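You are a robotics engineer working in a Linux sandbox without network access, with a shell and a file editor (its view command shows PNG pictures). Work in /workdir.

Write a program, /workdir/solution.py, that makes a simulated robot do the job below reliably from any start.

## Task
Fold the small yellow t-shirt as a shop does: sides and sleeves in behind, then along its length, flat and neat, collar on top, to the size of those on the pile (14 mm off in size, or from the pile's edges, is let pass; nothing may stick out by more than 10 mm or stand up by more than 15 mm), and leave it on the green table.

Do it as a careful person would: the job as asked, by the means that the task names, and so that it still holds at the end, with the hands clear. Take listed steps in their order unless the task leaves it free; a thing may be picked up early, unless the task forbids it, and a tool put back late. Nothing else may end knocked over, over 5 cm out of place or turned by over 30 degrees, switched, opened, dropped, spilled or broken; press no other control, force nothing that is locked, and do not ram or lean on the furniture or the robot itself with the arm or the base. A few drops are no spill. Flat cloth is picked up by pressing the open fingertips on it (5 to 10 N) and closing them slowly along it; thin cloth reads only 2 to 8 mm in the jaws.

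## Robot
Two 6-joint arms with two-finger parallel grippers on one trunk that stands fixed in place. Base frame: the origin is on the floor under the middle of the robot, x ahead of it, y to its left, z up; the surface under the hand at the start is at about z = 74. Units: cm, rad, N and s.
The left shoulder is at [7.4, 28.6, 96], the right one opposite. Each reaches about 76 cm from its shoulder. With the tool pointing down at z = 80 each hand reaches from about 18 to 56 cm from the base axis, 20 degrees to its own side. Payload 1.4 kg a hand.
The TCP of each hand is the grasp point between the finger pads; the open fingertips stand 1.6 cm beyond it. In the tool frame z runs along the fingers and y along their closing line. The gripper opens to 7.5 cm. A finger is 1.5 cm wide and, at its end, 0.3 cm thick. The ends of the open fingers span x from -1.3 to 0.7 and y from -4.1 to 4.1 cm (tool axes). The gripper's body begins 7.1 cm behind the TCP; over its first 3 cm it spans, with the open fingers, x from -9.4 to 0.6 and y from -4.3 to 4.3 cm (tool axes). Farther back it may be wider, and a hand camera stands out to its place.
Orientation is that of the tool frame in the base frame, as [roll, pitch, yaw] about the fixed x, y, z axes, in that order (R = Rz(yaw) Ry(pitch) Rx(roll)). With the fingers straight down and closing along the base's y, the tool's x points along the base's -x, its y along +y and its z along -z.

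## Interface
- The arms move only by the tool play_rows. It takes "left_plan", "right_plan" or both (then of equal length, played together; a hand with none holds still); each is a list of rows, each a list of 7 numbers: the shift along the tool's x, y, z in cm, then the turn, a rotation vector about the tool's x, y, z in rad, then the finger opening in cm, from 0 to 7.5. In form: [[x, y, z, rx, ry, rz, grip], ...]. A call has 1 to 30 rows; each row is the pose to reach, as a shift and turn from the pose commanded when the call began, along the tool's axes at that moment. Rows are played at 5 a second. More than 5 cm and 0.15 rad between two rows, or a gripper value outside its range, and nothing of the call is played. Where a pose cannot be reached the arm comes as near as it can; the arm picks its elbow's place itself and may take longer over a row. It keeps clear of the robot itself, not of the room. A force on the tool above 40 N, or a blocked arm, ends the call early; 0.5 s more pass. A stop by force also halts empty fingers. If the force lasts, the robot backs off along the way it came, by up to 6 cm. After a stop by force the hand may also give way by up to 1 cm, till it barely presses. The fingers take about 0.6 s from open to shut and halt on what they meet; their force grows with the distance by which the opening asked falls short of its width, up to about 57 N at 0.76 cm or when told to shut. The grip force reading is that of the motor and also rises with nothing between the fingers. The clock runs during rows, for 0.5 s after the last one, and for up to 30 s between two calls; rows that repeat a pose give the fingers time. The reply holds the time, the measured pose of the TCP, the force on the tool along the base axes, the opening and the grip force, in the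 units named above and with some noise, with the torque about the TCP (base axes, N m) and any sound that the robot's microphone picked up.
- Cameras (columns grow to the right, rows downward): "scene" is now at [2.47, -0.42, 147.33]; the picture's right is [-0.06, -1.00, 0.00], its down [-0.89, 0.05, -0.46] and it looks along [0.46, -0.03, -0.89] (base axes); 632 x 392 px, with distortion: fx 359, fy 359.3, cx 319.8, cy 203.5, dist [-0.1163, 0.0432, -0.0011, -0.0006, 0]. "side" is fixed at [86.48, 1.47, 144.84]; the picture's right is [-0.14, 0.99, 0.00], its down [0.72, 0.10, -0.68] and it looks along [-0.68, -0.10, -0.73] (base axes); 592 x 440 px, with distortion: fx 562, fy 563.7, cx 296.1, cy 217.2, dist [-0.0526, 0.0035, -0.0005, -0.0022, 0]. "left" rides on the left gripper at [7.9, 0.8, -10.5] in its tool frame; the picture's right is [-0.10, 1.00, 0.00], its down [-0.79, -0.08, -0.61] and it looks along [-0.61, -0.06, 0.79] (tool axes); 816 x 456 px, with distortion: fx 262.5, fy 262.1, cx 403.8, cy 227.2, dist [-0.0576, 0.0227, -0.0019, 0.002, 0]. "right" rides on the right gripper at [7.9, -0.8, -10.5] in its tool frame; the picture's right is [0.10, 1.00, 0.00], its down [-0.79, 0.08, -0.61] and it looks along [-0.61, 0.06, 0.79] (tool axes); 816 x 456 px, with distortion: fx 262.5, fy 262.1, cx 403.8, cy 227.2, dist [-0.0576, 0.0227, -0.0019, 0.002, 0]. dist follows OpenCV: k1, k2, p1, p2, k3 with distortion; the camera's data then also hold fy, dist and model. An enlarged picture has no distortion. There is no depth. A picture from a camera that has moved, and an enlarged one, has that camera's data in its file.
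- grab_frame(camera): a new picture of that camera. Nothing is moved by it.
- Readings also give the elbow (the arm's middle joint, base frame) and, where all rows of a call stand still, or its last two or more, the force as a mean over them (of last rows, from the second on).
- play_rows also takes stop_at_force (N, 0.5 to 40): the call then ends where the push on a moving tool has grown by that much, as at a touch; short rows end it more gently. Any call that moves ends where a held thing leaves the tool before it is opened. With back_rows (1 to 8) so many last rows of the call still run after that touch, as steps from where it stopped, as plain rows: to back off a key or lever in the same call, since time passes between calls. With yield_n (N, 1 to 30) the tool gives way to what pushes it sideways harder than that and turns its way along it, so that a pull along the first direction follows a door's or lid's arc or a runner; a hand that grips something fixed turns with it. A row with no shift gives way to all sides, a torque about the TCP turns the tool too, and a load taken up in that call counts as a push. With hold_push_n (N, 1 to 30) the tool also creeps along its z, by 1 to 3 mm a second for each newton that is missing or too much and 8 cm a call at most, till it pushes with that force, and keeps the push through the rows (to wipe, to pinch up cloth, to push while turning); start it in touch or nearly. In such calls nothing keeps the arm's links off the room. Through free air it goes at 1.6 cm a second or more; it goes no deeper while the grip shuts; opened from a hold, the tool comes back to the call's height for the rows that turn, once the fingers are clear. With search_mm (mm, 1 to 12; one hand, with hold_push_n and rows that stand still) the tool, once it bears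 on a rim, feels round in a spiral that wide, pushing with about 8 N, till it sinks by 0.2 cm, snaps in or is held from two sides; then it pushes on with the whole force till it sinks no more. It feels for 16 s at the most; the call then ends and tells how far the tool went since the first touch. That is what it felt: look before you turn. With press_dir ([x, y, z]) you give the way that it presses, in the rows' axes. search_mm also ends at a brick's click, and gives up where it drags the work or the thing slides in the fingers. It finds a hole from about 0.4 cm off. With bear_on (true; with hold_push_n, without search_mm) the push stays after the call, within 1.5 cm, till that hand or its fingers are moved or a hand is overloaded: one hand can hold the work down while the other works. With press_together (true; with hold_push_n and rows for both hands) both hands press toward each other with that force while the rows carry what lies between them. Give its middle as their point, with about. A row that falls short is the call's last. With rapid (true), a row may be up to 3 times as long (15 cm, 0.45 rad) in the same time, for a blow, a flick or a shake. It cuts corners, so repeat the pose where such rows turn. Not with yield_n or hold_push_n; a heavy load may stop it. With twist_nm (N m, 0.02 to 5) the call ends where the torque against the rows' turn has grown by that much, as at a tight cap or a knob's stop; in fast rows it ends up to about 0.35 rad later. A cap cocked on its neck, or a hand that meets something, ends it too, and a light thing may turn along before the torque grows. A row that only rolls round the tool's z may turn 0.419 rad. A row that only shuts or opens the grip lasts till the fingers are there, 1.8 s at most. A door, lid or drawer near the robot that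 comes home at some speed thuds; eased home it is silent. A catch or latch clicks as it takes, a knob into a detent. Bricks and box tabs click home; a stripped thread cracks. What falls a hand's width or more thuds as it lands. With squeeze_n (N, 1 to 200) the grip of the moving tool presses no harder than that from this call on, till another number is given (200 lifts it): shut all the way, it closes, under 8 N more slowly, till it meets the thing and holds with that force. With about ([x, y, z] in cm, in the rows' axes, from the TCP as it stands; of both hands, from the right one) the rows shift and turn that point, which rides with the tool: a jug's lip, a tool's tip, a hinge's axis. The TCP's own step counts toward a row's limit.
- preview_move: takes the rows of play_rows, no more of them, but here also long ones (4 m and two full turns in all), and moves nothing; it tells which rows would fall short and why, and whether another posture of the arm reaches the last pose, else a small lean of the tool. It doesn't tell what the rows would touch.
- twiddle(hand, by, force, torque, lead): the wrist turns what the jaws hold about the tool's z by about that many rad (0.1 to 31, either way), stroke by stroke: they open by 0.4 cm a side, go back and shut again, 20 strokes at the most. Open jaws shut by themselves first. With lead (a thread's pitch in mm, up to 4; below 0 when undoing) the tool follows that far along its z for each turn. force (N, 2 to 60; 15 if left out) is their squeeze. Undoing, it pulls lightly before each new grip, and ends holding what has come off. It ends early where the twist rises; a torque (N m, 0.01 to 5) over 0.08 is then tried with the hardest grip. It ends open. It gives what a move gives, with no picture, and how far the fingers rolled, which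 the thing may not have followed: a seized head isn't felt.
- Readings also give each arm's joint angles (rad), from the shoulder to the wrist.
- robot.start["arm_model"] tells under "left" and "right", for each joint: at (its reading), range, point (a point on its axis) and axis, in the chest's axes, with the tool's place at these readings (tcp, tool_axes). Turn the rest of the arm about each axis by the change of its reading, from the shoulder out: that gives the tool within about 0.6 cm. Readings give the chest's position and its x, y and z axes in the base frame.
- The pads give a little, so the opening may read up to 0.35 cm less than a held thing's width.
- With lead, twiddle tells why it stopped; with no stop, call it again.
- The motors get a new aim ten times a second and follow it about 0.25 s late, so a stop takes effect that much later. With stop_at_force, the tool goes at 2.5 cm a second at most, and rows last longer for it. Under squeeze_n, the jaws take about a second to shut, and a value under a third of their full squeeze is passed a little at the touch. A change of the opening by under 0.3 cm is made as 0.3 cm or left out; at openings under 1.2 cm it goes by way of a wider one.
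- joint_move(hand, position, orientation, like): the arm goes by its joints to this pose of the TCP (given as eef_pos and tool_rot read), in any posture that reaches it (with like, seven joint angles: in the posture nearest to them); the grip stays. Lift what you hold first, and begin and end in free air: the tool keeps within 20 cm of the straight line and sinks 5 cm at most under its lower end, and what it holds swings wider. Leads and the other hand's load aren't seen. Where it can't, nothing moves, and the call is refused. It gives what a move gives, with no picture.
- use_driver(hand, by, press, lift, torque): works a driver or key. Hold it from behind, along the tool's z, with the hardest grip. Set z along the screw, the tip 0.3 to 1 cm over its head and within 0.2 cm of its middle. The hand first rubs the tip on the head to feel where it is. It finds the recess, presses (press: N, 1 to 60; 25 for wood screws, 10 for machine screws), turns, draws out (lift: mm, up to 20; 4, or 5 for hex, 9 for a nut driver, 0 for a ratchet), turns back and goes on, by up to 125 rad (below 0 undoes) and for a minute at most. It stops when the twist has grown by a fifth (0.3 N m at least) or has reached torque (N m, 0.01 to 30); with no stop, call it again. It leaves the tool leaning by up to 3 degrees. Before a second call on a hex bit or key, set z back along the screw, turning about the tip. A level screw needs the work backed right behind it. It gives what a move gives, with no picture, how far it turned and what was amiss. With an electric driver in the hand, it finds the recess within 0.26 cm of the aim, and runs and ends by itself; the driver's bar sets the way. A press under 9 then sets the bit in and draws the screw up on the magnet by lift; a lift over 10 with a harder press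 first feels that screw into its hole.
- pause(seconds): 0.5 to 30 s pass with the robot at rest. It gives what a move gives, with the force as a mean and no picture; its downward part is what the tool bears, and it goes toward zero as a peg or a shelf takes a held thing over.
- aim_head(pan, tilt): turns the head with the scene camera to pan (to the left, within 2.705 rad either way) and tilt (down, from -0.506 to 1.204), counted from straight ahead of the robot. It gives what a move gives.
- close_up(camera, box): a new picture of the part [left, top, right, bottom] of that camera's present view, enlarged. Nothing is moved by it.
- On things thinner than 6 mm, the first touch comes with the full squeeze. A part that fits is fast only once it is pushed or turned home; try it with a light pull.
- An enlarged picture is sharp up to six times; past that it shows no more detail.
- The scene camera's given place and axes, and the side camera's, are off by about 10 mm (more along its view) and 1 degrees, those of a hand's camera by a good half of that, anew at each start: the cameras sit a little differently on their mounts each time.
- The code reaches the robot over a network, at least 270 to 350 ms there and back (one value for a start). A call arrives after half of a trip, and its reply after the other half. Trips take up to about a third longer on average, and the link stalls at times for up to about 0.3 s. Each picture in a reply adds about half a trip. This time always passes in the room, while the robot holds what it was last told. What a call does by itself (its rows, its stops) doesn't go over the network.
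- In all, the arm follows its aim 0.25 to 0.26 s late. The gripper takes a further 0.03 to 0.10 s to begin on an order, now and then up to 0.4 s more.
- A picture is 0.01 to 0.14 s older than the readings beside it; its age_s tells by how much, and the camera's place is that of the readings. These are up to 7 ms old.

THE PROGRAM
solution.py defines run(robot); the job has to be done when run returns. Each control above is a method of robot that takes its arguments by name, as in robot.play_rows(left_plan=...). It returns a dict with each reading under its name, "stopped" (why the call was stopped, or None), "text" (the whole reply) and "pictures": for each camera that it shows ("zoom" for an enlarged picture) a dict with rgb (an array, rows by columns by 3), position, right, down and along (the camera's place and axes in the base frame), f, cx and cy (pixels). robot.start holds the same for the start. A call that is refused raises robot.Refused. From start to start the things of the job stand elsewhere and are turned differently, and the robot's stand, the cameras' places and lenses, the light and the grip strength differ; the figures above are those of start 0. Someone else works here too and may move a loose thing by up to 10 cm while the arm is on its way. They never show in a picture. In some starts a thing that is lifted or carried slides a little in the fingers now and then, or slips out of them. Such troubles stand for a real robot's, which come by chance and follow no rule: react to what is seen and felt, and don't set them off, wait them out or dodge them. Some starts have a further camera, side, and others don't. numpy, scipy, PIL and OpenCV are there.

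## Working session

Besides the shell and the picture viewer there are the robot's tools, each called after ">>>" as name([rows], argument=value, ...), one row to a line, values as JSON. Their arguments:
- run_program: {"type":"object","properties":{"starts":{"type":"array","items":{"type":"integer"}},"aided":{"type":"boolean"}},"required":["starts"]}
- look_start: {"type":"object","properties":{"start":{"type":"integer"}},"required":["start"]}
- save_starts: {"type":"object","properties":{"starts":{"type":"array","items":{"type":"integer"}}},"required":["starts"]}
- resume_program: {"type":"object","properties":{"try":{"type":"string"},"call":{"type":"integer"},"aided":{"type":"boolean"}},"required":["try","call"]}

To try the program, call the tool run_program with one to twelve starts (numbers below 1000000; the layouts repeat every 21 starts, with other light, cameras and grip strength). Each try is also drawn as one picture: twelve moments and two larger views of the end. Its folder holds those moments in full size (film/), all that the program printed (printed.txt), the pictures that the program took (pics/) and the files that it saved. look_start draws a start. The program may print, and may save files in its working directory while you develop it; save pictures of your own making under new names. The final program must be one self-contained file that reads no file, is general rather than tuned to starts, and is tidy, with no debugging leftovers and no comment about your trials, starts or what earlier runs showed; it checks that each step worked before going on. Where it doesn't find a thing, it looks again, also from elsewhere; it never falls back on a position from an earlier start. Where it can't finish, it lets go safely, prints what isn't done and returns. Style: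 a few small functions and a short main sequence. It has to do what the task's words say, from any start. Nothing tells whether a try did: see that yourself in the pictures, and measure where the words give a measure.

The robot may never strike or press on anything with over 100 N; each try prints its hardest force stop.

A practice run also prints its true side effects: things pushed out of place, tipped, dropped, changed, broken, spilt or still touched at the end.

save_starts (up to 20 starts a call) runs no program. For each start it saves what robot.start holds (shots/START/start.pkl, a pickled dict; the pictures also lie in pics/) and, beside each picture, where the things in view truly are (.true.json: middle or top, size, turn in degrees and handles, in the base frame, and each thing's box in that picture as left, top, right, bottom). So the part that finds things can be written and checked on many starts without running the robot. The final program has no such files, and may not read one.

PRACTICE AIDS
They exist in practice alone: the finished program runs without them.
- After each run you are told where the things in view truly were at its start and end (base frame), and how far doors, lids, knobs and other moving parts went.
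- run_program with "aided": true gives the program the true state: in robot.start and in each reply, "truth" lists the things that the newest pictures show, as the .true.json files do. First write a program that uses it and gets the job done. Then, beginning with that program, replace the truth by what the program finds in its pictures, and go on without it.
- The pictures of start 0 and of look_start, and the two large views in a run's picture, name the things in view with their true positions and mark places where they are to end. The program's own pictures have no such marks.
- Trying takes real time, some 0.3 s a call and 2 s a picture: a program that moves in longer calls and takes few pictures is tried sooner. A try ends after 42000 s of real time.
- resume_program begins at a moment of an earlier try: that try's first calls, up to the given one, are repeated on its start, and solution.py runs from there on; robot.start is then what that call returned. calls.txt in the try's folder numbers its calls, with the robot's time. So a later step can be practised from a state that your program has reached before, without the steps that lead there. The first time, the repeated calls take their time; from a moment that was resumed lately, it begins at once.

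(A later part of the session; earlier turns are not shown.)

```bash
cd /workdir; wc -l final.py; sed -n 1,420p final.py
```

```text
876 final.py
"""Fold the small yellow t-shirt to the size of those on the pile.

The shirt lies back up, its hem toward the robot. It is slid square and within reach, the right hand folds in
one side and then the other by the sleeve, and both hands bring the shoulders over onto the hem. Before each step
the head camera tells how far the job has got. Near the cloth the hand cameras correct the arms' own readings.

Lengths are in cm. On the shirt, `a` runs from the hem to the collar and `s` from the middle line to the left.
"""
import cv2
import numpy as np
from scipy.ndimage import median_filter
from scipy.optimize import least_squares
from scipy.spatial import cKDTree
from scipy.spatial.transform import Rotation as Rot

TABLE = 74.0
UP = np.array([0.0, 0.0, 1.0])
LEVEL = np.array([1.0, 1.0, 0.0])
SIDE = {'left': 1, 'right': -1}
BASE = {'left': np.array([6.0, 30.0]), 'right': np.array([6.0, -30.0])}
PARK = {'left': ([30, 24, 96], -0.2), 'right': ([18, -54, 96], -1.0)}
TIP = np.array([0.5, 0.0, 1.6])         # where the fingertips touch, in the tool's axes
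EMPTY = 0.015                           # shut jaws that read less hold no cloth

HALF_SHIRT = [(0, 0), (0, 13.45), (20.45, 13.6), (19.2, 17.2), (26.3, 21.7), (27.1, 21.3), (31.2, 14.3),
              (34.9, 5.9), (35.9, 4.7), (34.9, 2.4), (34.65, 0)]
LENGTH = 35.9
PILE_SIZE = np.array([17.8, 16.3])      # length and width of a folded shirt
LEEWAY = 1.4
FOLD_LINE = 7.6                         # the side folds spread a little under the last fold
GYRATION = 11.4                         # the radius of gyration of the shirt's weight
FLAT, ONE_SIDE, STRIP, FOLDED = range(4)


class Upset(Exception):
    """A step went wrong; it can be begun again after a new look."""


class Failed(Exception):
    """The job can't be finished."""


# ---------------------------------------------------------------- geometry

class Frame:
    """Where the shirt lies: the middle of its hem, and its heading."""

    def __init__(self, x, y, heading):
        self.origin, self.heading = np.array([x, y, TABLE]), heading
        self.u = np.array([np.cos(heading), np.sin(heading), 0])
        self.v = np.array([-np.sin(heading), np.cos(heading), 0])

    def __call__(self, a, s, height=0):
        return self.origin + a * self.u + s * self.v + height * UP

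    def local(self, points):
        return (points[..., :2] - self.origin[:2]) @ np.c_[self.u[:2], self.v[:2]]

    def numbers(self):
        return np.r_[self.origin[:2], self.heading]

    def toward(self, other, part, pivot):
        """The frame part of the way to another, the shirt's point `pivot` going straight."""
        heading = self.heading + (other.heading - self.heading) * part
        return frame_through(self(*pivot) * (1 - part) + other(*pivot) * part, pivot, heading)


def frame_through(place, point, heading):
    """The frame that has the shirt's point (a, s) at this place."""
    return Frame(*(place[:2] - Frame(0, 0, heading)(*point)[:2]), heading)


def stage_outlines():
    """Close points (a, s) on the shirt's outline at each stage of the job."""
    corners = np.array(HALF_SHIRT + [(a, -s) for a, s in HALF_SHIRT[-2::-1]])
    flat = np.vstack([np.linspace(p, q, int(np.linalg.norm(q - p) * 10), endpoint=False)
                      for p, q in zip(corners[:-1], corners[1:])])
    length, half = PILE_SIZE[0] + 0.7, PILE_SIZE[1] / 2
    limits = {FLAT: (LENGTH, -99, 99), ONE_SIDE: (LENGTH, -FOLD_LINE, 99), STRIP: (LENGTH, -FOLD_LINE, FOLD_LINE),
              FOLDED: (length, -half, half)}
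    return {stage: np.unique(np.clip(flat, [0, right], [top, left]).round(1), axis=0)
            for stage, (top, right, left) in limits.items()}


SHAPES = stage_outlines()


def tool(heading, tilt):
    """The tool pointing down, tilted so that the fingers point out along `heading` and their tips stay level."""
    return Rot.from_euler('ZY', [heading, -tilt]) * Rot.from_matrix(np.diag([-1.0, 1.0, -1.0]))


def reach_margin(hand, tip, turn):
    """How far the arm is from being stretched or at its wrist's stop, and the normal of the arm's plane."""
    wrist = tip + turn.apply([-4.39, 0, -16.64] - TIP)
    out = np.r_[wrist[:2] - BASE[hand], 0]
    radius = np.linalg.norm(out)
    fingers = turn.apply(UP)
    link = np.arctan2(fingers @ out / radius, fingers[2]) % (2 * np.pi)
    x, y = radius - 2 - 7.4 * np.sin(link), wrist[2] - 96 - 7.4 * np.cos(link)
    span = np.hypot(x, y)
    forearm = np.arctan2(x, y) + np.arccos(np.clip((span ** 2 + 25.23 ** 2 - 26.4 ** 2) / (2 * span * 25.23), -1, 1))
    return min((50.6 - span) / 10, 1.72 - link + forearm), np.cross(out / radius, UP)


def eased(hand, tip, turn):
    """This turn of the tool, leant outward no more than it takes to reach the point."""
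    normal = reach_margin(hand, tip, turn)[1]
    for lean in np.arange(0, 0.9, 0.02):
        leant = Rot.from_rotvec(normal * lean) * turn
        if reach_margin(hand, tip, leant)[0] >= 0:
            break
    return leant


def least_tilt(hand, tip, heading, lean=Rot.identity(), most=0.6):
    """The least tilt of the tool at which the arm reaches this point with ease."""
    for tilt in np.arange(0.1, most + 0.01, 0.05):
        if reach_margin(hand, tip, lean * tool(heading, tilt))[0] > 0.08:
            break
    return tilt


# ---------------------------------------------------------------- pictures

def lens(pic):
    matrix = np.array([[pic['f'], 0, pic['cx']], [0, pic.get('fy', pic['f']), pic['cy']], [0, 0, 1.0]])
    return matrix, np.zeros(5) if pic.get('dist') is None else np.array(pic['dist'], float)


def project(pic, points):
    """The pixels at which points of the room show."""
    d = (np.asarray(points, float) - pic['position']) @ np.c_[pic['right'], pic['down'], pic['along']]
    matrix, (k1, k2, p1, p2, _) = lens(pic)
    x, y = d[..., 0] / d[..., 2], d[..., 1] / d[..., 2]
    r = np.minimum(x * x + y * y, 4)
    gain = 1 + k1 * r + k2 * r * r
    x, y = x * gain + 2 * p1 * x * y + p2 * (r + 2 * x * x), y * gain + p1 * (r + 2 * y * y) + 2 * p2 * x * y
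    return np.stack([x, y, np.ones_like(x)], -1) @ matrix[:2].T


def rays(pic, pixels):
    """The unit rays through these pixels."""
    if not len(pixels):
        return np.zeros((0, 3))
    xy = cv2.undistortPoints(np.asarray(pixels, float).reshape(-1, 1, 2), *lens(pic)).reshape(-1, 2)
    d = xy[:, :1] * pic['right'] + xy[:, 1:] * pic['down'] + pic['along']
    return d / np.linalg.norm(d, axis=1, keepdims=True)


def hit(eye, directions, height):
    """Where rays meet the level plane at this height over the table."""
    return (eye + directions * (TABLE + height - eye[2]) / np.minimum(directions[:, 2:], -1e-3))[:, :2]


def shifted(pic, pivot, error):
    """The picture with its camera turned about a pivot by error[3:] and shifted by error[:3]."""
    turn = Rot.from_rotvec(error[3:])
    return {**pic, 'position': pivot + error[:3] + turn.apply(pic['position'] - pivot),
            **{axis: turn.apply(pic[axis]) for axis in ('right', 'down', 'along')}}


def edge_pixels(pic, gap=8, whole=False):
    """Pixels where yellow cloth borders on the green table; with `whole`, those of the biggest piece alone."""
    r, g, b = cv2.split(cv2.GaussianBlur(pic['rgb'].astype(np.float32), (0, 0), 1.0) + 1)
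    red, blue, lit = np.log(r / g), np.log(b / g), np.maximum(r, g) > 32
    table = lit & (red < -0.07) & (blue < -0.08)
    red0, blue0 = (np.median(red[table]), np.median(blue[table])) if table.sum() > 200 else (-0.2, -0.27)
    red, blue = red - red0, blue - blue0

    def clean(mask, size):
        return cv2.morphologyEx((lit & mask).astype(np.uint8), cv2.MORPH_OPEN, np.ones((size, size), np.uint8))

    yellow = clean((red > 0.2) & (blue < -0.25), 3)
    border = cv2.dilate(clean((red < 0.1) & (blue > -0.15) & (blue < 0.12), 2), np.ones((2 * gap + 1,) * 2, np.uint8))
    border[:3] = border[-3:] = border[:, :3] = border[:, -3:] = 0
    contours = cv2.findContours(yellow, cv2.RETR_EXTERNAL, cv2.CHAIN_APPROX_NONE)[0]
    pieces = [c[border[c[:, 0, 1], c[:, 0, 0]] > 0, 0] for c in contours if cv2.contourArea(c) > 400]
    pieces.append(np.zeros((0, 2), int))
    return max(pieces, key=len) if whole else np.vstack(pieces)


def outline(pic, height=0.4, whole=False):
    """The cloth's edge as points (x, y), taken to lie at this height over the table."""
    return hit(pic['position'], rays(pic, edge_pixels(pic, whole=whole)), height)


def thinned(points, count):
    return points[::max(1, len(points) // count)]


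def fit(points, shape, guess):
    """The frame near `guess` that lays a shape on the points, and the share of them that it explains."""
    if len(points) < 20 or len(shape) < 20:
        return guess, 0.0
    tree, points, x = cKDTree(shape), thinned(points, 300), guess.numbers()

    def misses(x):
        return tree.query(Frame(*x).local(points))[0]

    for scale in (1.5, 0.6, 0.25):
        x = least_squares(misses, x, loss='cauchy', f_scale=scale, x_scale=[1, 1, 0.05], max_nfev=25).x
    return Frame(*x), float((misses(x) < 0.5).mean())


def recognise(points, edge, stages):
    """Of these stages, the one whose outline is most like the points: how like (0 to 1), the stage and its frame."""
    found = []
    for stage in stages if len(points) >= 100 else ():
        shape = SHAPES[stage]
        for heading in (-0.35, 0, 0.35):
            a, s = Frame(0, 0, heading).local(points).T
            far_end = Frame(0, 0, heading)(a.max(), (s.min() + s.max()) / 2)
            guess = frame_through(far_end, (shape[:, 0].max(), (shape[:, 1].min() + shape[:, 1].max()) / 2), heading)
            frame = fit(points, shape, guess)[0]
            seen, due = frame.local(points), shape[frame.origin[0] + shape @ [frame.u[0], frame.v[0]] > edge + 1]
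            if len(due):
                likeness = (cKDTree(shape).query(seen)[0] < 1).mean() * (cKDTree(seen).query(due)[0] < 1).mean()
                found.append((likeness, stage, frame))
    return max(found, key=lambda f: f[0], default=(0, None, None))


def camera_error(pic, pixels, pivot, edge, height, guess, spread, rounds):
    """The shift and turn of a camera (see `shifted`) that lay these pixels on a known edge, and the share that fit."""
    d, tree, arm = thinned(rays(pic, pixels), 250), cKDTree(edge), pic['position'] - pivot

    def misses(x):
        turn = Rot.from_rotvec(x[3:])
        return tree.query(hit(pivot + x[:3] + turn.apply(arm), turn.apply(d), height))[0] * np.sqrt(-d[:, 2])

    x = guess
    for scale, weight in rounds:
        x = least_squares(lambda x: np.r_[np.sqrt(np.log1p((misses(x) / scale) ** 2) * weight / len(d)),
                                          (x - guess) / spread], x, x_scale=spread, max_nfev=30).x
    return x, float((misses(x) < 0.3).mean())


def fingertips(pic, tip, turn, width):
    """The way from a hand's camera to the middle of its fingertips, in the tool's axes; they stand before cloth."""
    red, pixels = cv2.GaussianBlur(pic['rgb'][..., 0].astype(np.float32), (0, 0), 0.7), []
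    for side in (-1, 1):
        u, v = project(pic, tip + turn.apply([0, side * (width / 2 + 0.2), 0])).astype(int)
        window = red[v - 28:v + 32, u - 30:u + 30]
        labels = cv2.connectedComponents((window < 0.66 * np.median(window[:25])).astype(np.uint8))[1]
        rows, columns = np.nonzero(labels == np.bincount(labels[-1], labels[-1] > 0).argmax())
        if not labels[-1].any() or rows.min() == 0:
            return turn.inv().apply(tip - pic['position'])
        pixels.append([u - 30 + columns[rows <= rows.min() + 2].mean(), v - 28 + rows.min()])
    d = turn.inv().apply(rays(pic, pixels))
    d /= np.linalg.norm(d[:, [0, 2]], axis=1, keepdims=True)
    return d.mean(0) * (width + 0.5) / (d[1, 1] - d[0, 1])


def gripper_mask(pic, tip, turn, width):
    """The part of a hand's picture that its own gripper may hide."""
    mask, w = np.zeros(pic['rgb'].shape[:2], np.uint8), width / 2
    finger = np.array([(0.2, w, 0.2), (0.2, w + 0.5, 0.2), (-2, w, 0), (-8, w, -7), (0.2, w, -8), (0.2, w + 2.4, -7)])
    body = [(x, y, z) for x, z in ((0.3, -7.3), (1, -12)) for y in (-6.5, 6.5)]
    for part in (finger, finger * [1, -1, 1], body):
        cv2.fillConvexPoly(mask, cv2.convexHull(project(pic, tip + turn.apply(part)).astype(np.int32)), 1)
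    return cv2.dilate(mask, np.ones((13, 13), np.uint8)) > 0


def table_map(pic, shirt):
    """The x of the table's near edge, and the y of the pile's near side (None where no pile shows)."""
    (hem_x, hem_y), steps = shirt.origin[:2], np.arange(55, -55, -0.25)
    x, y = np.meshgrid(hem_x + 17 + steps, hem_y - 12 + steps, indexing='ij')
    grid = np.stack([x, y, np.full_like(x, TABLE)], -1)
    top = cv2.remap(np.ascontiguousarray(pic['rgb']), project(pic, grid).astype(np.float32), None, cv2.INTER_LINEAR)
    top = cv2.GaussianBlur(top.astype(np.float32), (0, 0), 1.2) + 2
    red, blue, lit = np.log(top[..., 0] / top[..., 1]), np.log(top[..., 2] / top[..., 1]), top.max(2) > 20
    green = lit & (x > hem_x) & (x < hem_x + 35) & (np.abs(y - hem_y) < 30) & (red < 0)
    red, blue = red - np.median(red[green]), blue - np.median(blue[green])
    table = ((lit & (red < 0.15)) | (blue < -0.25))[x[:, 0] < hem_x + 6][:, np.abs(y[0] - hem_y) < 16]
    edge = x[x[:, 0] < hem_x + 6, 0][np.argmin(median_filter(table.mean(1), 11) > 0.5)] + 1.45
    other = (lit & (blue > 0.11) & (red < 0.1) & (x > edge + 3) & (x < edge + 45) & (y < hem_y)).astype(np.uint8)
    count, labels, stats, _ = cv2.connectedComponentsWithStats(
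        cv2.morphologyEx(other, cv2.MORPH_OPEN, np.ones((7, 7), np.uint8)))
    if count < 2:
        return edge, None
    pile = grid[labels == 1 + stats[1:, cv2.CC_STAT_AREA].argmax()]
    return edge, hit(pic['position'], pile - pic['position'], 3.5)[:, 1].max()


# ---------------------------------------------------------------- arms

class Arm:
    """One arm: what it reads, what it was last told, and how far its readings are off."""

    def __init__(self, name, reading):
        self.name, self.side = name, SIDE[name]
        self.offset, self.twist, self.tip_from_camera = np.zeros(3), Rot.identity(), None
        self.read(reading)
        self.told = (self.tip, self.turn, self.width)

    def read(self, reading):
        self.turn = Rot.from_euler('xyz', reading[self.name + '_tool_rot'])
        self.tip = np.array(reading[self.name + '_eef_pos']) + self.turn.apply(TIP)
        self.width = reading[self.name + '_grip_width']
        self.push = reading[self.name + '_force'][2]

    def place(self):
        """Where the fingertips truly are."""
        return self.tip + self.offset

    def rows(self, poses):
        """The rows for play_rows that lead through these poses (tip, turn, opening)."""
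        tip0, turn0, _ = self.told
        back, tcp0 = turn0.inv(), tip0 - turn0.apply(TIP)
        return [np.r_[back.apply(tip - turn.apply(TIP) - tcp0), (back * turn).as_rotvec(),
                      np.clip(width, 0, 7.5)].tolist() for tip, turn, width in poses]


def interpolate(ways, step):
    """Ways of equally many poses, filled in so that no row is longer than `step` or turns too far."""
    filled = [[] for _ in ways]
    for i in range(len(ways[0]) - 1):
        legs = [(way[i], way[i + 1], (way[i][1].inv() * way[i + 1][1]).as_rotvec()) for way in ways]
        count = int(np.ceil(max(max(np.linalg.norm(q[0] - p[0]) / step, np.linalg.norm(turn) / 0.12, 1e-3)
                                for p, q, turn in legs)))
        for poses, (p, q, turn) in zip(filled, legs):
            poses += [(p[0] + (q[0] - p[0]) * k, p[1] * Rot.from_rotvec(turn * k), p[2] + (q[2] - p[2]) * k)
                      for k in np.arange(1, count + 1) / count]
    return filled


class Bot:
    """The robot, with what it knows of the table and of the shirt."""

    def __init__(self, robot):
        self.robot = robot
        self.arms = self.left, self.right = Arm('left', robot.start), Arm('right', robot.start)
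        self.head_pic, self.head_error = None, (np.zeros(3), np.zeros(6))
        self.edge, self.pile = -np.inf, None
        self.stage = self.shirt = self.outline = None

    def play(self, ways, step):
        """Lead arms together through poses (tip, turn, opening) as they read them."""
        ways = {arm: [arm.told] + [(tip, eased(arm.name, tip, turn), width) for tip, turn, width in way]
                for arm, way in ways.items()}
        filled = interpolate(list(ways.values()), step)
        for first in range(0, len(filled[0]), 30):
            parts = {arm: poses[first:first + 30] for arm, poses in zip(ways, filled)}
            reply = self.robot.play_rows(**{arm.name + '_plan': arm.rows(poses) for arm, poses in parts.items()})
            cut_short = reply['stopped'] or 'out of reach' in reply['text']
            for arm in self.arms:
                arm.read(reply)
            for arm, poses in parts.items():
                arm.told = (arm.tip, arm.turn, poses[-1][2]) if cut_short else poses[-1]
            dev_move(self, parts, reply, cut_short)  #DEV
            if cut_short:
                return

    def go(self, ways, step=3.0, fine=False):
        """Lead arms through true poses (tip, turn[, opening]); `fine` makes up for their present lag."""
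        told = {}
        for arm, way in ways.items():
            shift, width = (arm.told[0] - arm.tip if fine else 0) - arm.offset, arm.told[2]
            told[arm] = []
            for tip, turn, *opening in way:
                width = opening[0] if opening else width
                told[arm].append((np.asarray(tip, float) + shift, arm.twist.inv() * turn, width))
        self.play(told, step)

    def by(self, ways, step=3.0):
        """Lead arms through (shift, opening), counted from what they were last told."""
        self.play({arm: [(arm.told[0] + shift, arm.told[1], width) for shift, width in way]
                   for arm, way in ways.items()}, step)

    def settle(self, poses):
        """Bring arms closely to true poses, against their joints' friction."""
        for _ in range(2):
            if poses:
                self.go({arm: [pose] for arm, pose in poses.items()}, 1.0, fine=True)
            poses = {arm: pose for arm, pose in poses.items()
                     if np.linalg.norm((arm.place() - pose[0]) * [1, 1, 0.5]) >= 0.3}

    def park(self):
        self.go({arm: [(PARK[arm.name][0], tool(PARK[arm.name][1], 0))] for arm in self.arms}, 4.5)

    def grab(self, camera):
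        return self.robot.grab_frame(camera=camera)['pictures'][camera]

    def zoom(self, centre, half=26):
        """An enlarged picture from the head of a square of the table."""
        corners = project(self.head_pic, [[centre[0] + i * half, centre[1] + j * half, TABLE]
                                          for i in (-1, 1) for j in (-1, 1)])
        size = np.array(self.head_pic['rgb'].shape[1::-1])
        box = np.r_[np.clip(corners.min(0), 0, size - 20), np.clip(corners.max(0), 20, size)].astype(int)
        reply = self.robot.close_up(camera='scene', box=box.tolist())
        dev_zoom(self, reply, centre, half)  #DEV
        return shifted(reply['pictures']['zoom'], *self.head_error)

    def view(self, frame):
        """What shows of the shirt's outline while the hands are at work."""
        points = outline(self.zoom(frame(17, 0)))
        return points[np.linalg.norm(points - frame(17, 0)[:2], axis=1) < 36]

    def sight(self, arm, within=32, touching=False):
        """Correct an arm's readings by the shirt's outline in its camera; touching, only tell where the tips are."""
        pic, first = self.grab(arm.name), arm.tip_from_camera is None
        if first:
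            arm.tip_from_camera = fingertips(pic, arm.tip, arm.turn, arm.width)
            log('   tipv', arm.name, arm.tip_from_camera)  #DEV
        tip = pic['position'] + arm.turn.apply(arm.tip_from_camera)
        guess = np.r_[arm.place() - tip, arm.twist.as_rotvec()]
        spread = np.array([1, 1, 0.75, 0.03, 0.03, 0.03]) * (2 if first else 1)
        if touching:
            guess[2], spread[2] = TABLE + 0.1 - tip[2], 0.1
        pixels = edge_pixels(pic, gap=18)
        pixels = pixels[~gripper_mask(pic, tip, arm.turn, arm.width)[pixels[:, 1], pixels[:, 0]]]
        d = rays(pic, pixels)
        pixels = pixels[(d[:, 2] < -0.25) & (np.linalg.norm(hit(pic['position'], d, 0.25) - tip[:2], axis=1) < within)]
        error, share = guess, 0.0
        if len(pixels) >= 20:
            error, share = camera_error(pic, pixels, tip, self.outline, 0.5 if self.stage == STRIP else 0.25,
                                        guess, spread, ((1.5, 30), (0.5, 60), (0.2, 100)))
        log('   sight', arm.name, 'TOUCH' * touching, 'at', tip + error[:3], 'off', tip + error[:3] - arm.tip, 'turn', np.degrees(error[3:]).round(1), 'q', round(share, 2), 'n', len(pixels))  #DEV
        trusted = share > 0.5 and np.linalg.norm((error - guess)[:2]) < 3.5 * spread[0]
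        if touching:
```

```bash
cd /workdir; sed -n 420,880p final.py
```

```text
        if touching:
            return tip + error[:3] if trusted else arm.place()
        if not trusted:
            raise Upset('the shirt is not where it was seen')
        arm.offset, arm.twist = tip + error[:3] - arm.tip, Rot.from_rotvec(error[3:])


# ---------------------------------------------------------------- looking

def spot(bot):
    """An enlarged picture of the whole shirt, with the hands out of the way; None if it doesn't show."""
    bot.head_pic = bot.grab('scene')
    points = outline(bot.head_pic, whole=True)
    if len(points) < 60:
        return None
    pic = bot.zoom((points.min(0) + points.max(0)) / 2, 27)
    return pic if len(edge_pixels(pic, whole=True)) >= 200 else None


def survey(bot):
    """Find the flat shirt and the table's edge, and set the head camera right by the shirt's known outline."""
    bot.park()
    for x, y in ((48, -12), (48, -30), (48, 8), (60, -12)):
        bot.robot.aim_head(pan=float(np.arctan2(y, x + 3)), tilt=float(np.arctan2(148 - TABLE, np.hypot(x, y) - 3)))
        pic = spot(bot)
        shirt = pic and recognise(outline(pic, whole=True), bot.edge, [FLAT])[2]
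        if shirt:
            known = np.array([shirt(a, s)[:2] for a, s in SHAPES[FLAT]])
            error = shirt(17, 0), camera_error(pic, edge_pixels(pic, whole=True), shirt(17, 0), known, 0.4, np.zeros(6),
                                               np.array([2, 2, 1.5, 0.025, 0.025, 0.03]), ((0.6, 100), (0.2, 150)))[0]
            likeness, _, shirt = recognise(outline(shifted(pic, *error), whole=True), bot.edge, [FLAT])
            log('SURVEY', round(likeness, 2), error[1][:3], np.degrees(error[1][3:]))  #DEV
            if likeness > 0.75:
                bot.head_error = error
                bot.edge = table_map(shifted(bot.head_pic, *error), shirt)[0]
                return
    raise Failed('no flat yellow t-shirt is to be seen')


def look(bot, stages):
    """With the hands out of the way, find at which of these stages the shirt is, and where it and the pile lie."""
    bot.park()
    for _ in range(3):
        pic = spot(bot)
        points = outline(pic, whole=True) if pic else np.zeros((0, 2))
        points = points[points[:, 0] > bot.edge - 0.5]
        likeness, stage, shirt = recognise(points, bot.edge, stages)
        log('LOOK', stage, round(likeness, 2), shirt and shirt.numbers())  #DEV
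        if likeness > 0.25:
            break
    else:
        raise Failed('the shirt no longer lies in a shape that can be folded')
    if stage == ONE_SIDE:
        shirt = track(points, shirt, SHAPES[FLAT], lambda a, s: s > -5)
    if stage < STRIP:
        bot.pile = table_map(shifted(bot.head_pic, *bot.head_error), shirt)[1]
    bot.stage, bot.shirt, bot.outline = stage, shirt, points
    dev_look(bot)  #DEV


def track(points, frame, shape, part):
    """The shirt's new frame, from the part of its shape that lies still on the table."""
    found, share = fit(points[part(*frame.local(points).T)], shape[part(*shape.T)], frame)
    log('   track', found.numbers() - frame.numbers(), round(share, 2))  #DEV
    return found if share > 0.5 else frame


def meet(bot):
    """Let each hand have its first look at the shirt, with its fingertips before plain cloth."""
    shirt = bot.shirt
    if bot.left.tip_from_camera is None:
        x, y = shirt(16, 0)[:2] - BASE['left']
        bearing = Frame(*shirt(16, 0)[:2], np.arctan2(y, x))
        bot.go({bot.left: [(bearing(-15, 0, 11), tool(bearing.heading, 0.35), 7.5)]}, 4.5)
        bot.sight(bot.left, within=55)
        bot.park()
    if bot.right.tip_from_camera is None:
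        bot.go({bot.right: [(shirt(12, 0, 14), tool(shirt.heading, 0.1), 7.5)]}, 4.5)
        bot.sight(bot.right, within=55)


# ---------------------------------------------------------------- handling cloth

def backward(turn):
    """A soft, tilted wrist lets the tips creep outward as they press; this much back per cm down makes up for it."""
    fingers = turn.apply(UP)
    return -fingers * LEVEL / abs(fingers[2])


def touch(bot, poses):
    """Set the open fingertips down from just above, till they press."""
    bot.go({arm: [(tip + 2 * UP, turn)] for arm, (tip, turn) in poses.items()}, 1.0, fine=True)
    bot.go({arm: [(tip + 0.5 * UP, turn), (tip + 1.2 * (backward(turn) - UP), turn)]
            for arm, (tip, turn) in poses.items()}, 0.8, fine=True)
    for _ in range(2):
        light = {arm: backward(turn) - UP for arm, (_, turn) in poses.items() if arm.push < 4.5}
        if light:
            bot.by({arm: [(down / 2, arm.told[2]), (down, arm.told[2])] for arm, down in light.items()})


def press(bot, poses, width, within=32, tolerance=None):
    """Press the open fingertips on the cloth, once more if they miss by over `tolerance`; tell where they are."""
    bot.go({arm: [(tip + 8 * UP, turn, width), (tip + 4 * UP, turn)] for arm, (tip, turn) in poses.items()}, 4.0)
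    aims, places = {}, {}
    for arm, (tip, turn) in poses.items():
        bot.sight(arm, within)
        out = np.r_[tip[:2] - BASE[arm.name], 0]
        aims[arm] = tip - out / np.linalg.norm(out) * np.interp(np.linalg.norm(out), [50, 60], [0, 0.6]), turn
    for last in (False, True):
        touch(bot, aims)
        places.update({arm: bot.sight(arm, 12, touching=True) if tolerance else arm.place() for arm in aims})
        misses = {arm: (poses[arm][0] - places[arm]) * LEVEL for arm in aims}
        log('   MISS', *misses.values())  #DEV
        aims = {arm: (tip + 0.6 * misses[arm], turn) for arm, (tip, turn) in aims.items()
                if tolerance and np.linalg.norm(misses[arm]) > tolerance}
        if last or not aims:
            return places
        bot.go({arm: [(arm.place() + k * UP, turn) for k in (1, 3.5)] for arm, (_, turn) in aims.items()}, 1.5)


def pinch(bot, grips, widths, **aiming):
    """Pinch up the cloth's edge, one finger on the cloth and one sweeping in from beside it; tell where it is held.

    A grip is: the inner finger's place, the tool's turn, the side of the outer finger, and a shift for each new try.
    Each try has its own opening, and sets the outer finger a little lower than the one before.
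    """
    held = {}
    for again, width in enumerate(widths):
        left_to_do = {arm: (tip + again * shift, turn * Rot.from_rotvec([side * 0.04 * again, 0, 0]),
                            turn.apply([0, side, 0]) * LEVEL)
                      for arm, (tip, turn, side, shift) in grips.items() if arm not in held}
        places = press(bot, {arm: (tip + out * width / 2, turn) for arm, (tip, turn, out) in left_to_do.items()},
                       width, **aiming)
        openings = [*np.linspace(width, 0, 7)[1:], 0]
        bot.by({arm: [(-out * 0.8 * (width - w), w) for w in openings] for arm, (_, _, out) in left_to_do.items()})
        bot.go({arm: [(arm.place() + 2.5 * UP, turn)] for arm, (_, turn, _) in left_to_do.items()})
        held.update({arm: places[arm] - out * width / 2 for arm, (_, _, out) in left_to_do.items()
                     if arm.width > EMPTY})
        log('   TRY', again, [arm.name for arm in held])  #DEV
        if len(held) == len(grips):
            return held
    raise Upset('the fingers caught no cloth')


def carry(bot, ways, step, fine=False):
    """Move the hands with cloth in them, and make sure that it is still there."""
    bot.go(ways, step, fine)
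    if any(arm.width < EMPTY for arm in ways):
        raise Upset('the cloth slipped from the fingers')


def let_go(bot):
    """Open the fingers wherever they are, and lift the hands clear."""
    low = [arm for arm in bot.arms if arm.place()[2] < TABLE + 18]
    if low:
        bot.by({arm: [(0.3 * UP, max(arm.width, 3.0))] * 3 + [(8 * UP, max(arm.width, 3.0))] for arm in low})


def trail(shirt, point, centre, goals):
    """The frames that the shirt goes through when its point (a, s) is drawn straight to where each goal has it.

    Like a caster, the shirt swings round so that the centre of its weight trails the fingers.
    """
    frames = [shirt]
    for goal in goals:
        start = frames[-1](*point)
        count = int(np.linalg.norm(goal(*point) - start) / 1.5) + 1
        step = (goal(*point) - start) / count
        for k in range(1, count + 1):
            lever = frames[-1](*point) - frames[-1](*centre)
            swing = (lever[0] * step[1] - lever[1] * step[0]) / (GYRATION ** 2 + lever @ lever)
            frames.append(frame_through(start + k * step, point, frames[-1].heading + swing))
    return frames


def slide(bot, point, centre, goals):
    """Press on a point (a, s) of the shirt and draw it over the table, turning with it so that it doesn't wrinkle."""
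    arm, width = bot.right, 3.5
    frames = trail(bot.shirt, point, centre, goals)
    tilt = max(least_tilt(arm.name, f(*point), f.heading) for f in frames)
    log('SLIDE', bot.shirt.numbers(), 'to', frames[-1].numbers(), 'by', np.array(point), 'tilt', round(tilt, 2))  #DEV
    press(bot, {arm: (bot.shirt(*point), tool(bot.shirt.heading, tilt))}, width)
    point, depth = bot.shirt.local(arm.place()), (arm.told[0] + arm.offset)[2] - TABLE
    bot.go({arm: [(f(*point, depth), tool(f.heading, tilt)) for f in frames[1:]]})
    rest = (frames[-1](*point) - arm.place()) * LEVEL
    if np.linalg.norm(rest) > 0.5:
        bot.by({arm: [(rest, width)]}, 1.0)
    bot.go({arm: [(arm.place() + k * UP, tool(frames[-1].heading, tilt)) for k in (1, 8)]})


# ---------------------------------------------------------------- the job

def work_place(bot):
    """Where the shirt should lie for its next fold: in reach, clear of the pile, and square."""
    if bot.stage == STRIP:
        return Frame(27, 0, 0)
    rightmost, clearance = (-21, 27) if bot.stage == FLAT else (-28, 12)
    return Frame(bot.edge + 1, max(rightmost, bot.shirt.origin[1] if bot.pile is None else bot.pile + clearance), 0)


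def lies_ready(bot):
    x, y, heading = bot.shirt.numbers() - work_place(bot).numbers()
    return -1.5 < x < 2 and abs(y) < 3 and abs(heading) < 0.15


def bring(bot):
    """Slide the shirt to its work place, by the point that brings it square and pulls the cloth rather than push it."""
    shirt, goal = bot.shirt, work_place(bot)
    goals = [Frame(bot.edge + 1, goal.origin[1], 0), goal] if goal.origin[0] < bot.edge - 1 else [goal]
    centre, alongs, acrosses = {FLAT: ((17.4, 0), range(9, 23), range(-6, 7)),
                                ONE_SIDE: ((17.4, 2.3), np.arange(14, 18.1, 0.2), [1.8]),
                                STRIP: ((17.3, 0), np.arange(15, 18.7, 0.1), [0])}[bot.stage]

    def flaw(point):
        way = goals[0](*point) - shirt(*point)
        lead = (shirt(*point) - shirt(*centre)) @ way / max(np.linalg.norm(way), 0.1)
        return (trail(shirt, point, centre, goals)[-1].heading / 0.02) ** 2 + ((lead - 6) / 3) ** 2

    slide(bot, min(((a, s) for a in alongs for s in acrosses), key=flaw), centre, goals)


def fold_at_hem(points, frame, side):
    """How far from the middle line a side's fold meets the hem; nan where that is hidden."""
    a, s = frame.local(points).T * [[1], [side]]
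    near = (s > 4) & (s < 13.8) & (np.abs(a - 2.5) < 1.5)
    log('   prof', np.array([np.median(np.r_[s[(s > 4) & (s < 13.8) & (np.abs(a - t) < 1.5)], 0]) for t in range(3, 32, 4)]).round(1))  #DEV
    return np.median(s[near]) if near.sum() > 4 else np.nan


def fold_side(bot, side):
    """Carry a sleeve over the back, and draw it toward the collar till the whole side has followed."""
    arm, shirt = bot.right, bot.shirt
    shape, width = shirt.local(bot.outline), 4.0
    a, s = (25.9 if side < 0 else 25.4), 19.4
    yaw, rest = (0.0, 1.5) if side < 0 else (0.15, 2.2)

    def lean(part):
        return Rot.from_rotvec(shirt.u * side * 0.45 * part)

    def turn(part, leant=0.3):
        tilt = min(0.6, np.interp(part, [0, 1], tilts) + 0.3 * np.sin(np.pi * part))
        return lean(part * leant) * tool(shirt.heading + yaw * (1 - part), tilt)

    def arc(angle):
        part, radius = angle / np.pi, s - FOLD_LINE
        return shirt(a - np.interp(part, [0, 0.5, 0.8, 1], [0, 1.1, 2, 1.6]),
                     side * (FOLD_LINE + (radius - 3.5 * part) * np.cos(angle)),
                     1.5 + (rest + 1.5) * part + 0.55 * radius * np.sin(angle)), turn(part)

    def other_side(a, s):
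        return side * s < 5

    tilts = [least_tilt(arm.name, shirt(a, side * (s + 2), 1), shirt.heading + yaw),
             least_tilt(arm.name, shirt(a + 1.5, side * (2 * FOLD_LINE - s), 3), shirt.heading, lean(1), 0.5)]
    log('FOLD', side, np.array(tilts))  #DEV
    bot.go({arm: [(shirt(a, side * (2 * FOLD_LINE - s), 9), turn(1, 0.6), width)]}, 4.5)
    bot.sight(arm)
    landing = arm.offset, arm.twist
    grip = shirt(a, side * s), turn(0), side, -0.4 * shirt.u - 0.3 * side * shirt.v
    a, s = shirt.local(pinch(bot, {arm: grip}, [width] * 3, tolerance=0.7)[arm]) * [1, side]
    log('   PICK', round(a, 2), round(s, 2))  #DEV
    carry(bot, {arm: [arc(angle) for angle in (0.6, 1.0, 1.4)]}, 3.0)
    shirt = track(bot.view(shirt), shirt, shape, other_side)
    arm.offset, arm.twist = landing
    mirrored = 2 * FOLD_LINE - s
    carry(bot, {arm: [arc(angle) for angle in (1.8, 2.2, 2.55, 2.85)]}, 3.0)
    carry(bot, {arm: [(shirt(a + 0.2, side * (mirrored + 2.6), rest + 3), turn(1))]}, 1.5, fine=True)
    for pulls in range(6):
        points = bot.view(shirt)
        shirt = track(points, shirt, shape, other_side)
        wide = fold_at_hem(points, shirt, side) - FOLD_LINE
        now_a, now_s = shirt.local(arm.place())
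        log('   HELD', round(now_a - a, 2), round(side * now_s - mirrored, 2), 'z', round(arm.place()[2] - TABLE, 1), 'line', round(wide + FOLD_LINE, 2))  #DEV
        if wide > 5.3 and pulls:
            raise Upset('the side does not follow the sleeve')
        if not wide > 0.35 or pulls == 5:
            break
        pull = np.clip(wide / 1.9, 0.35, 1.4)
        bot.settle({arm: (shirt(now_a + pull, now_s - side * 0.35 * pull, rest + 3), turn(1))})
    bot.settle({arm: (shirt(now_a, side * (mirrored + 1.5), rest), turn(1, 1))})
    wrist = -arm.told[1].apply(UP)
    wrist -= shirt.u * (wrist @ shirt.u)
    bot.by({arm: [(0.5 * UP, 1.0), (1.2 * UP + 0.5 * wrist, 2.0), (1.5 * UP + 3 * wrist, 2.0),
                  (6 * UP + 4 * wrist, 2.0)]}, 2.3)


def shoulder_turn(arm, heading, part, lean):
    """The turn of a hand that holds a shoulder, part of the way through the last fold."""
    azimuth = (1 - part) * heading - arm.side * np.radians(50 + 58 * part)
    return Rot.from_rotvec(-Frame(0, 0, heading).v * lean) * tool(azimuth, 0.6)


def take_shoulders(bot):
    """Pinch both shoulder corners; tell where each is held, as (a, s) from the middle between them."""
    shirt, grips, corners = bot.shirt, {}, []
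    shape = shirt.local(bot.outline)
    for arm in bot.arms:
        diagonal = np.array([np.sin(np.radians(50)), arm.side * np.cos(np.radians(50))])
        rim = shape[arm.side * shape[:, 1] > 5.5]
        if len(rim) < 20:
            raise Upset('a shoulder does not show')
        corners.append(rim[rim @ diagonal > (rim @ diagonal).max() - 0.5].mean(0))
        inner = corners[-1] - 2.4 * diagonal + 0.3 * np.array([-abs(diagonal[1]), arm.side * diagonal[0]])
        grips[arm] = (shirt(*inner), shoulder_turn(arm, shirt.heading, 0, 0), arm.side,
                      -0.2 * (shirt.u + arm.side * shirt.v))
    held = pinch(bot, grips, [4.8, 5.6, 6.2], within=14, tolerance=1.3)
    log('   CORNERS', *corners, 'PICK', *[shirt.local(p) for p in held.values()])  #DEV
    return {arm: shirt.local(held[arm]) - [0, np.mean(corners, 0)[1]] + [0, VAR['spread'] * arm.side] for arm in bot.arms}


def draw_out(bot, holds):
    """Draw the strip away by its shoulders till its hem lies well on the table; tell its frame and its hem's shape."""
    shirt, goal = bot.shirt, Frame(max(bot.edge + 2, 35), 0, 0)
    ahead = goal.origin[0] - 0.8
    for _ in range(3):
        lean = np.clip(0.05 * (ahead - bot.shirt.origin[0]), 0, 0.45)
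        frames = [shirt.toward(Frame(ahead, 0, 0), part, (LENGTH, 0)) for part in (0.5, 1)]
        carry(bot, {arm: [(f(*holds[arm], height), shoulder_turn(arm, f.heading, 0, lean * height / 5))
                          for f, height in zip(frames, (4, 5))] for arm in bot.arms}, 1.5)
        points = bot.view(goal)
        a, s = goal.local(points).T
        if (np.abs(s) < 6).sum() < 20:
            raise Upset('the hem does not show')
        guess = Frame(*goal(np.percentile(a[np.abs(s) < 6], 10), 0)[:2], shirt.heading / 2)
        shirt = track(points, guess, SHAPES[STRIP], lambda a, s: a < 13)
        short = goal.origin[0] - shirt.origin[0]
        log('   HEM', shirt.numbers(), 'short', round(short, 1), *[shirt.local(arm.place()) - holds[arm] for arm in bot.arms])  #DEV
        if short < 0.7:
            break
        ahead += short + 0.3
    return shirt, shirt.local(points)


def side_lengths(points, shirt):
    """The folded shirt's length on the left and on the right, from points taken at the fold's height."""
    a, s = shirt.local(points).T
    far = (a > 13) & (a < 26) & (np.abs(s) < 6)
    if far.sum() < 20 or np.ptp(s[far]) < 6:
        return None
    return dict(zip(SIDE, np.polyval(np.polyfit(s[far], a[far], 1), [5.7, -5.7])))


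def lay_over(bot, holds, shirt, shape, landing):
    """Bring the shoulders over onto the hem, and steer each hand so that the fold comes square."""
    ends = {arm: LENGTH + VAR['gap'] - holds[arm][0] for arm in bot.arms}

    def pose(arm, a, height, part=1.0):
        return shirt(a, holds[arm][1], height), shoulder_turn(arm, shirt.heading, part, 0.15 + 0.3 * part)

    for arm in bot.arms:
        arm.offset, arm.twist = (arm.offset + landing[arm][0]) / 2, landing[arm][1]
    carry(bot, {arm: [pose(arm, holds[arm][0] - 7, 8, 0.45), pose(arm, 18, 10.5, 0.8)] for arm in bot.arms}, 2.0)
    dev_side(bot, shirt(15, 0), 'top', 22)  #DEV
    for arm in bot.arms:
        arm.offset = landing[arm][0]
    carry(bot, {arm: [pose(arm, ends[arm] + 7, 9.7)] for arm in bot.arms}, 2.0)
    shirt = track(bot.view(shirt), shirt, shape, lambda a, s: a < 6)
    for short, height in ((3.5, 7.2), (1.3, 4.0), (0, 2.6)):
        carry(bot, {arm: [pose(arm, ends[arm] + short, height)] for arm in bot.arms}, 1.5, fine=True)
        pic = bot.zoom(shirt(10, 0), 18)
        shirt = track(outline(pic), shirt, shape, lambda a, s: a < 4)
        lengths = side_lengths(outline(pic, 1.9), shirt)
        log('   LAND', short, lengths and np.array([*lengths.values()]), *[shirt.local(arm.place()) - [ends[arm], holds[arm][1]] for arm in bot.arms], np.array([arm.place()[2] - TABLE for arm in bot.arms]))  #DEV
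        dev_sides(pic, shirt, shape)  #DEV
        if lengths and short < 2:
            for arm in bot.arms:
                ends[arm] -= np.clip(lengths[arm.name] - np.mean([*lengths.values()]), -0.6, 0.6)
    bot.settle({arm: pose(arm, ends[arm], 2.6) for arm in bot.arms})
    dev_held(bot, shirt, shape)  #DEV


def fold_length(bot):
    """Fold the strip in half, collar on top; if a shoulder slips, the other hand lays the strip out again."""
    bot.go({arm: [([41, bot.shirt(5, 11 * arm.side)[1], TABLE + 11], shoulder_turn(arm, 0, 1, 0.45), 4.8)]
            for arm in bot.arms}, 4.5)
    for arm in bot.arms:
        bot.sight(arm)
    landing = {arm: (arm.offset, arm.twist) for arm in bot.arms}
    holds = take_shoulders(bot)
    shirt, shape = draw_out(bot, holds)
    far = {arm: arm.told for arm in bot.arms}
    try:
        lay_over(bot, holds, shirt, shape, landing)
    except Upset:
        bot.play({arm: [((arm.told[0] + tip) / 2 + 4 * UP, turn, 0), (tip, turn, 0), (tip - 3 * UP, turn, 0)]
                  for arm, (tip, turn, _) in far.items()}, 2.0)
        raise
    ways = {}
    for arm in bot.arms:
        out = -shoulder_turn(arm, shirt.heading, 1, 0.45).apply([0, arm.side, 0]) * LEVEL
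        out /= np.linalg.norm(out)
        ways[arm] = [(0.3 * UP, 1.0), (0.6 * UP + 0.5 * out, 1.6), (0.9 * UP + 5 * out, 1.6), (7 * (UP + out), 1.6)]
    bot.by(ways, 2.3)


def pat(bot):
    """Pat the folded shirt flat with the open fingertips."""
    arm, shirt = bot.right, bot.shirt
    bot.go({arm: [(shirt(4, 0, 9), tool(shirt.heading, 0.1), 7.5)]}, 4.5)
    bot.sight(arm)
    for a in VAR['pats']:
        turn = tool(shirt.heading, least_tilt(arm.name, shirt(a, 3), shirt.heading))
        bot.go({arm: [(shirt(a, s, height), turn) for s in (-2.3, 2.3) for height in (6.5, 3, 0, 0, 3, 6.5)]})
        dev_patted(bot, a)  #DEV


def folded_size(bot):
    """Length and width of the folded shirt."""
    pic = bot.zoom(bot.shirt(9, 0), 15)
    low, high = (bot.shirt.local(outline(pic, height, whole=True)) for height in (0.4, 2.2))
    return np.array([np.percentile(high[:, 0], 97) - np.percentile(low[:, 0], 3), np.ptp(low[:, 1]) - 0.3])


def fold(bot):
    """Do what the shirt needs next, till it is folded."""
    slides, stages = 0, [FLAT]
    for _ in range(14):
        look(bot, stages)
        stages = [bot.stage]
        if bot.stage == FOLDED:
            return
        try:
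            meet(bot)
            if slides < 2 and not lies_ready(bot):
                slides += 1
                bring(bot)
                continue
            slides, stages = 0, [bot.stage, bot.stage + 1]
            if bot.stage == STRIP:
                fold_length(bot)
                stages = [FOLDED]
            else:
                fold_side(bot, -1 if bot.stage == FLAT else 1)
        except Upset as upset:
            print(f'Looking again: {upset}.')
            log('UPSET', upset)  #DEV
            let_go(bot)
    raise Failed('the folds did not succeed')


def run(robot):
    bot = Bot(robot)
    dev_begin(bot)  #DEV
    try:
        survey(bot)
        fold(bot)
        dev_result(bot, 'E')  #DEV
        pat(bot)
        look(bot, [FOLDED])
        dev_result(bot, 'P')  #DEV
        size = folded_size(bot)
        if np.abs(size - PILE_SIZE).max() > LEEWAY:
            raise Failed(f'the shirt is folded, but to {size[0]:.1f} x {size[1]:.1f} cm, not to the size of the pile')
        print(f'Folded to {size[0]:.1f} x {size[1]:.1f} cm.')
    except (Failed, Upset, robot.Refused) as reason:
        let_go(bot)
        print(f'Not done: {reason}.')
```

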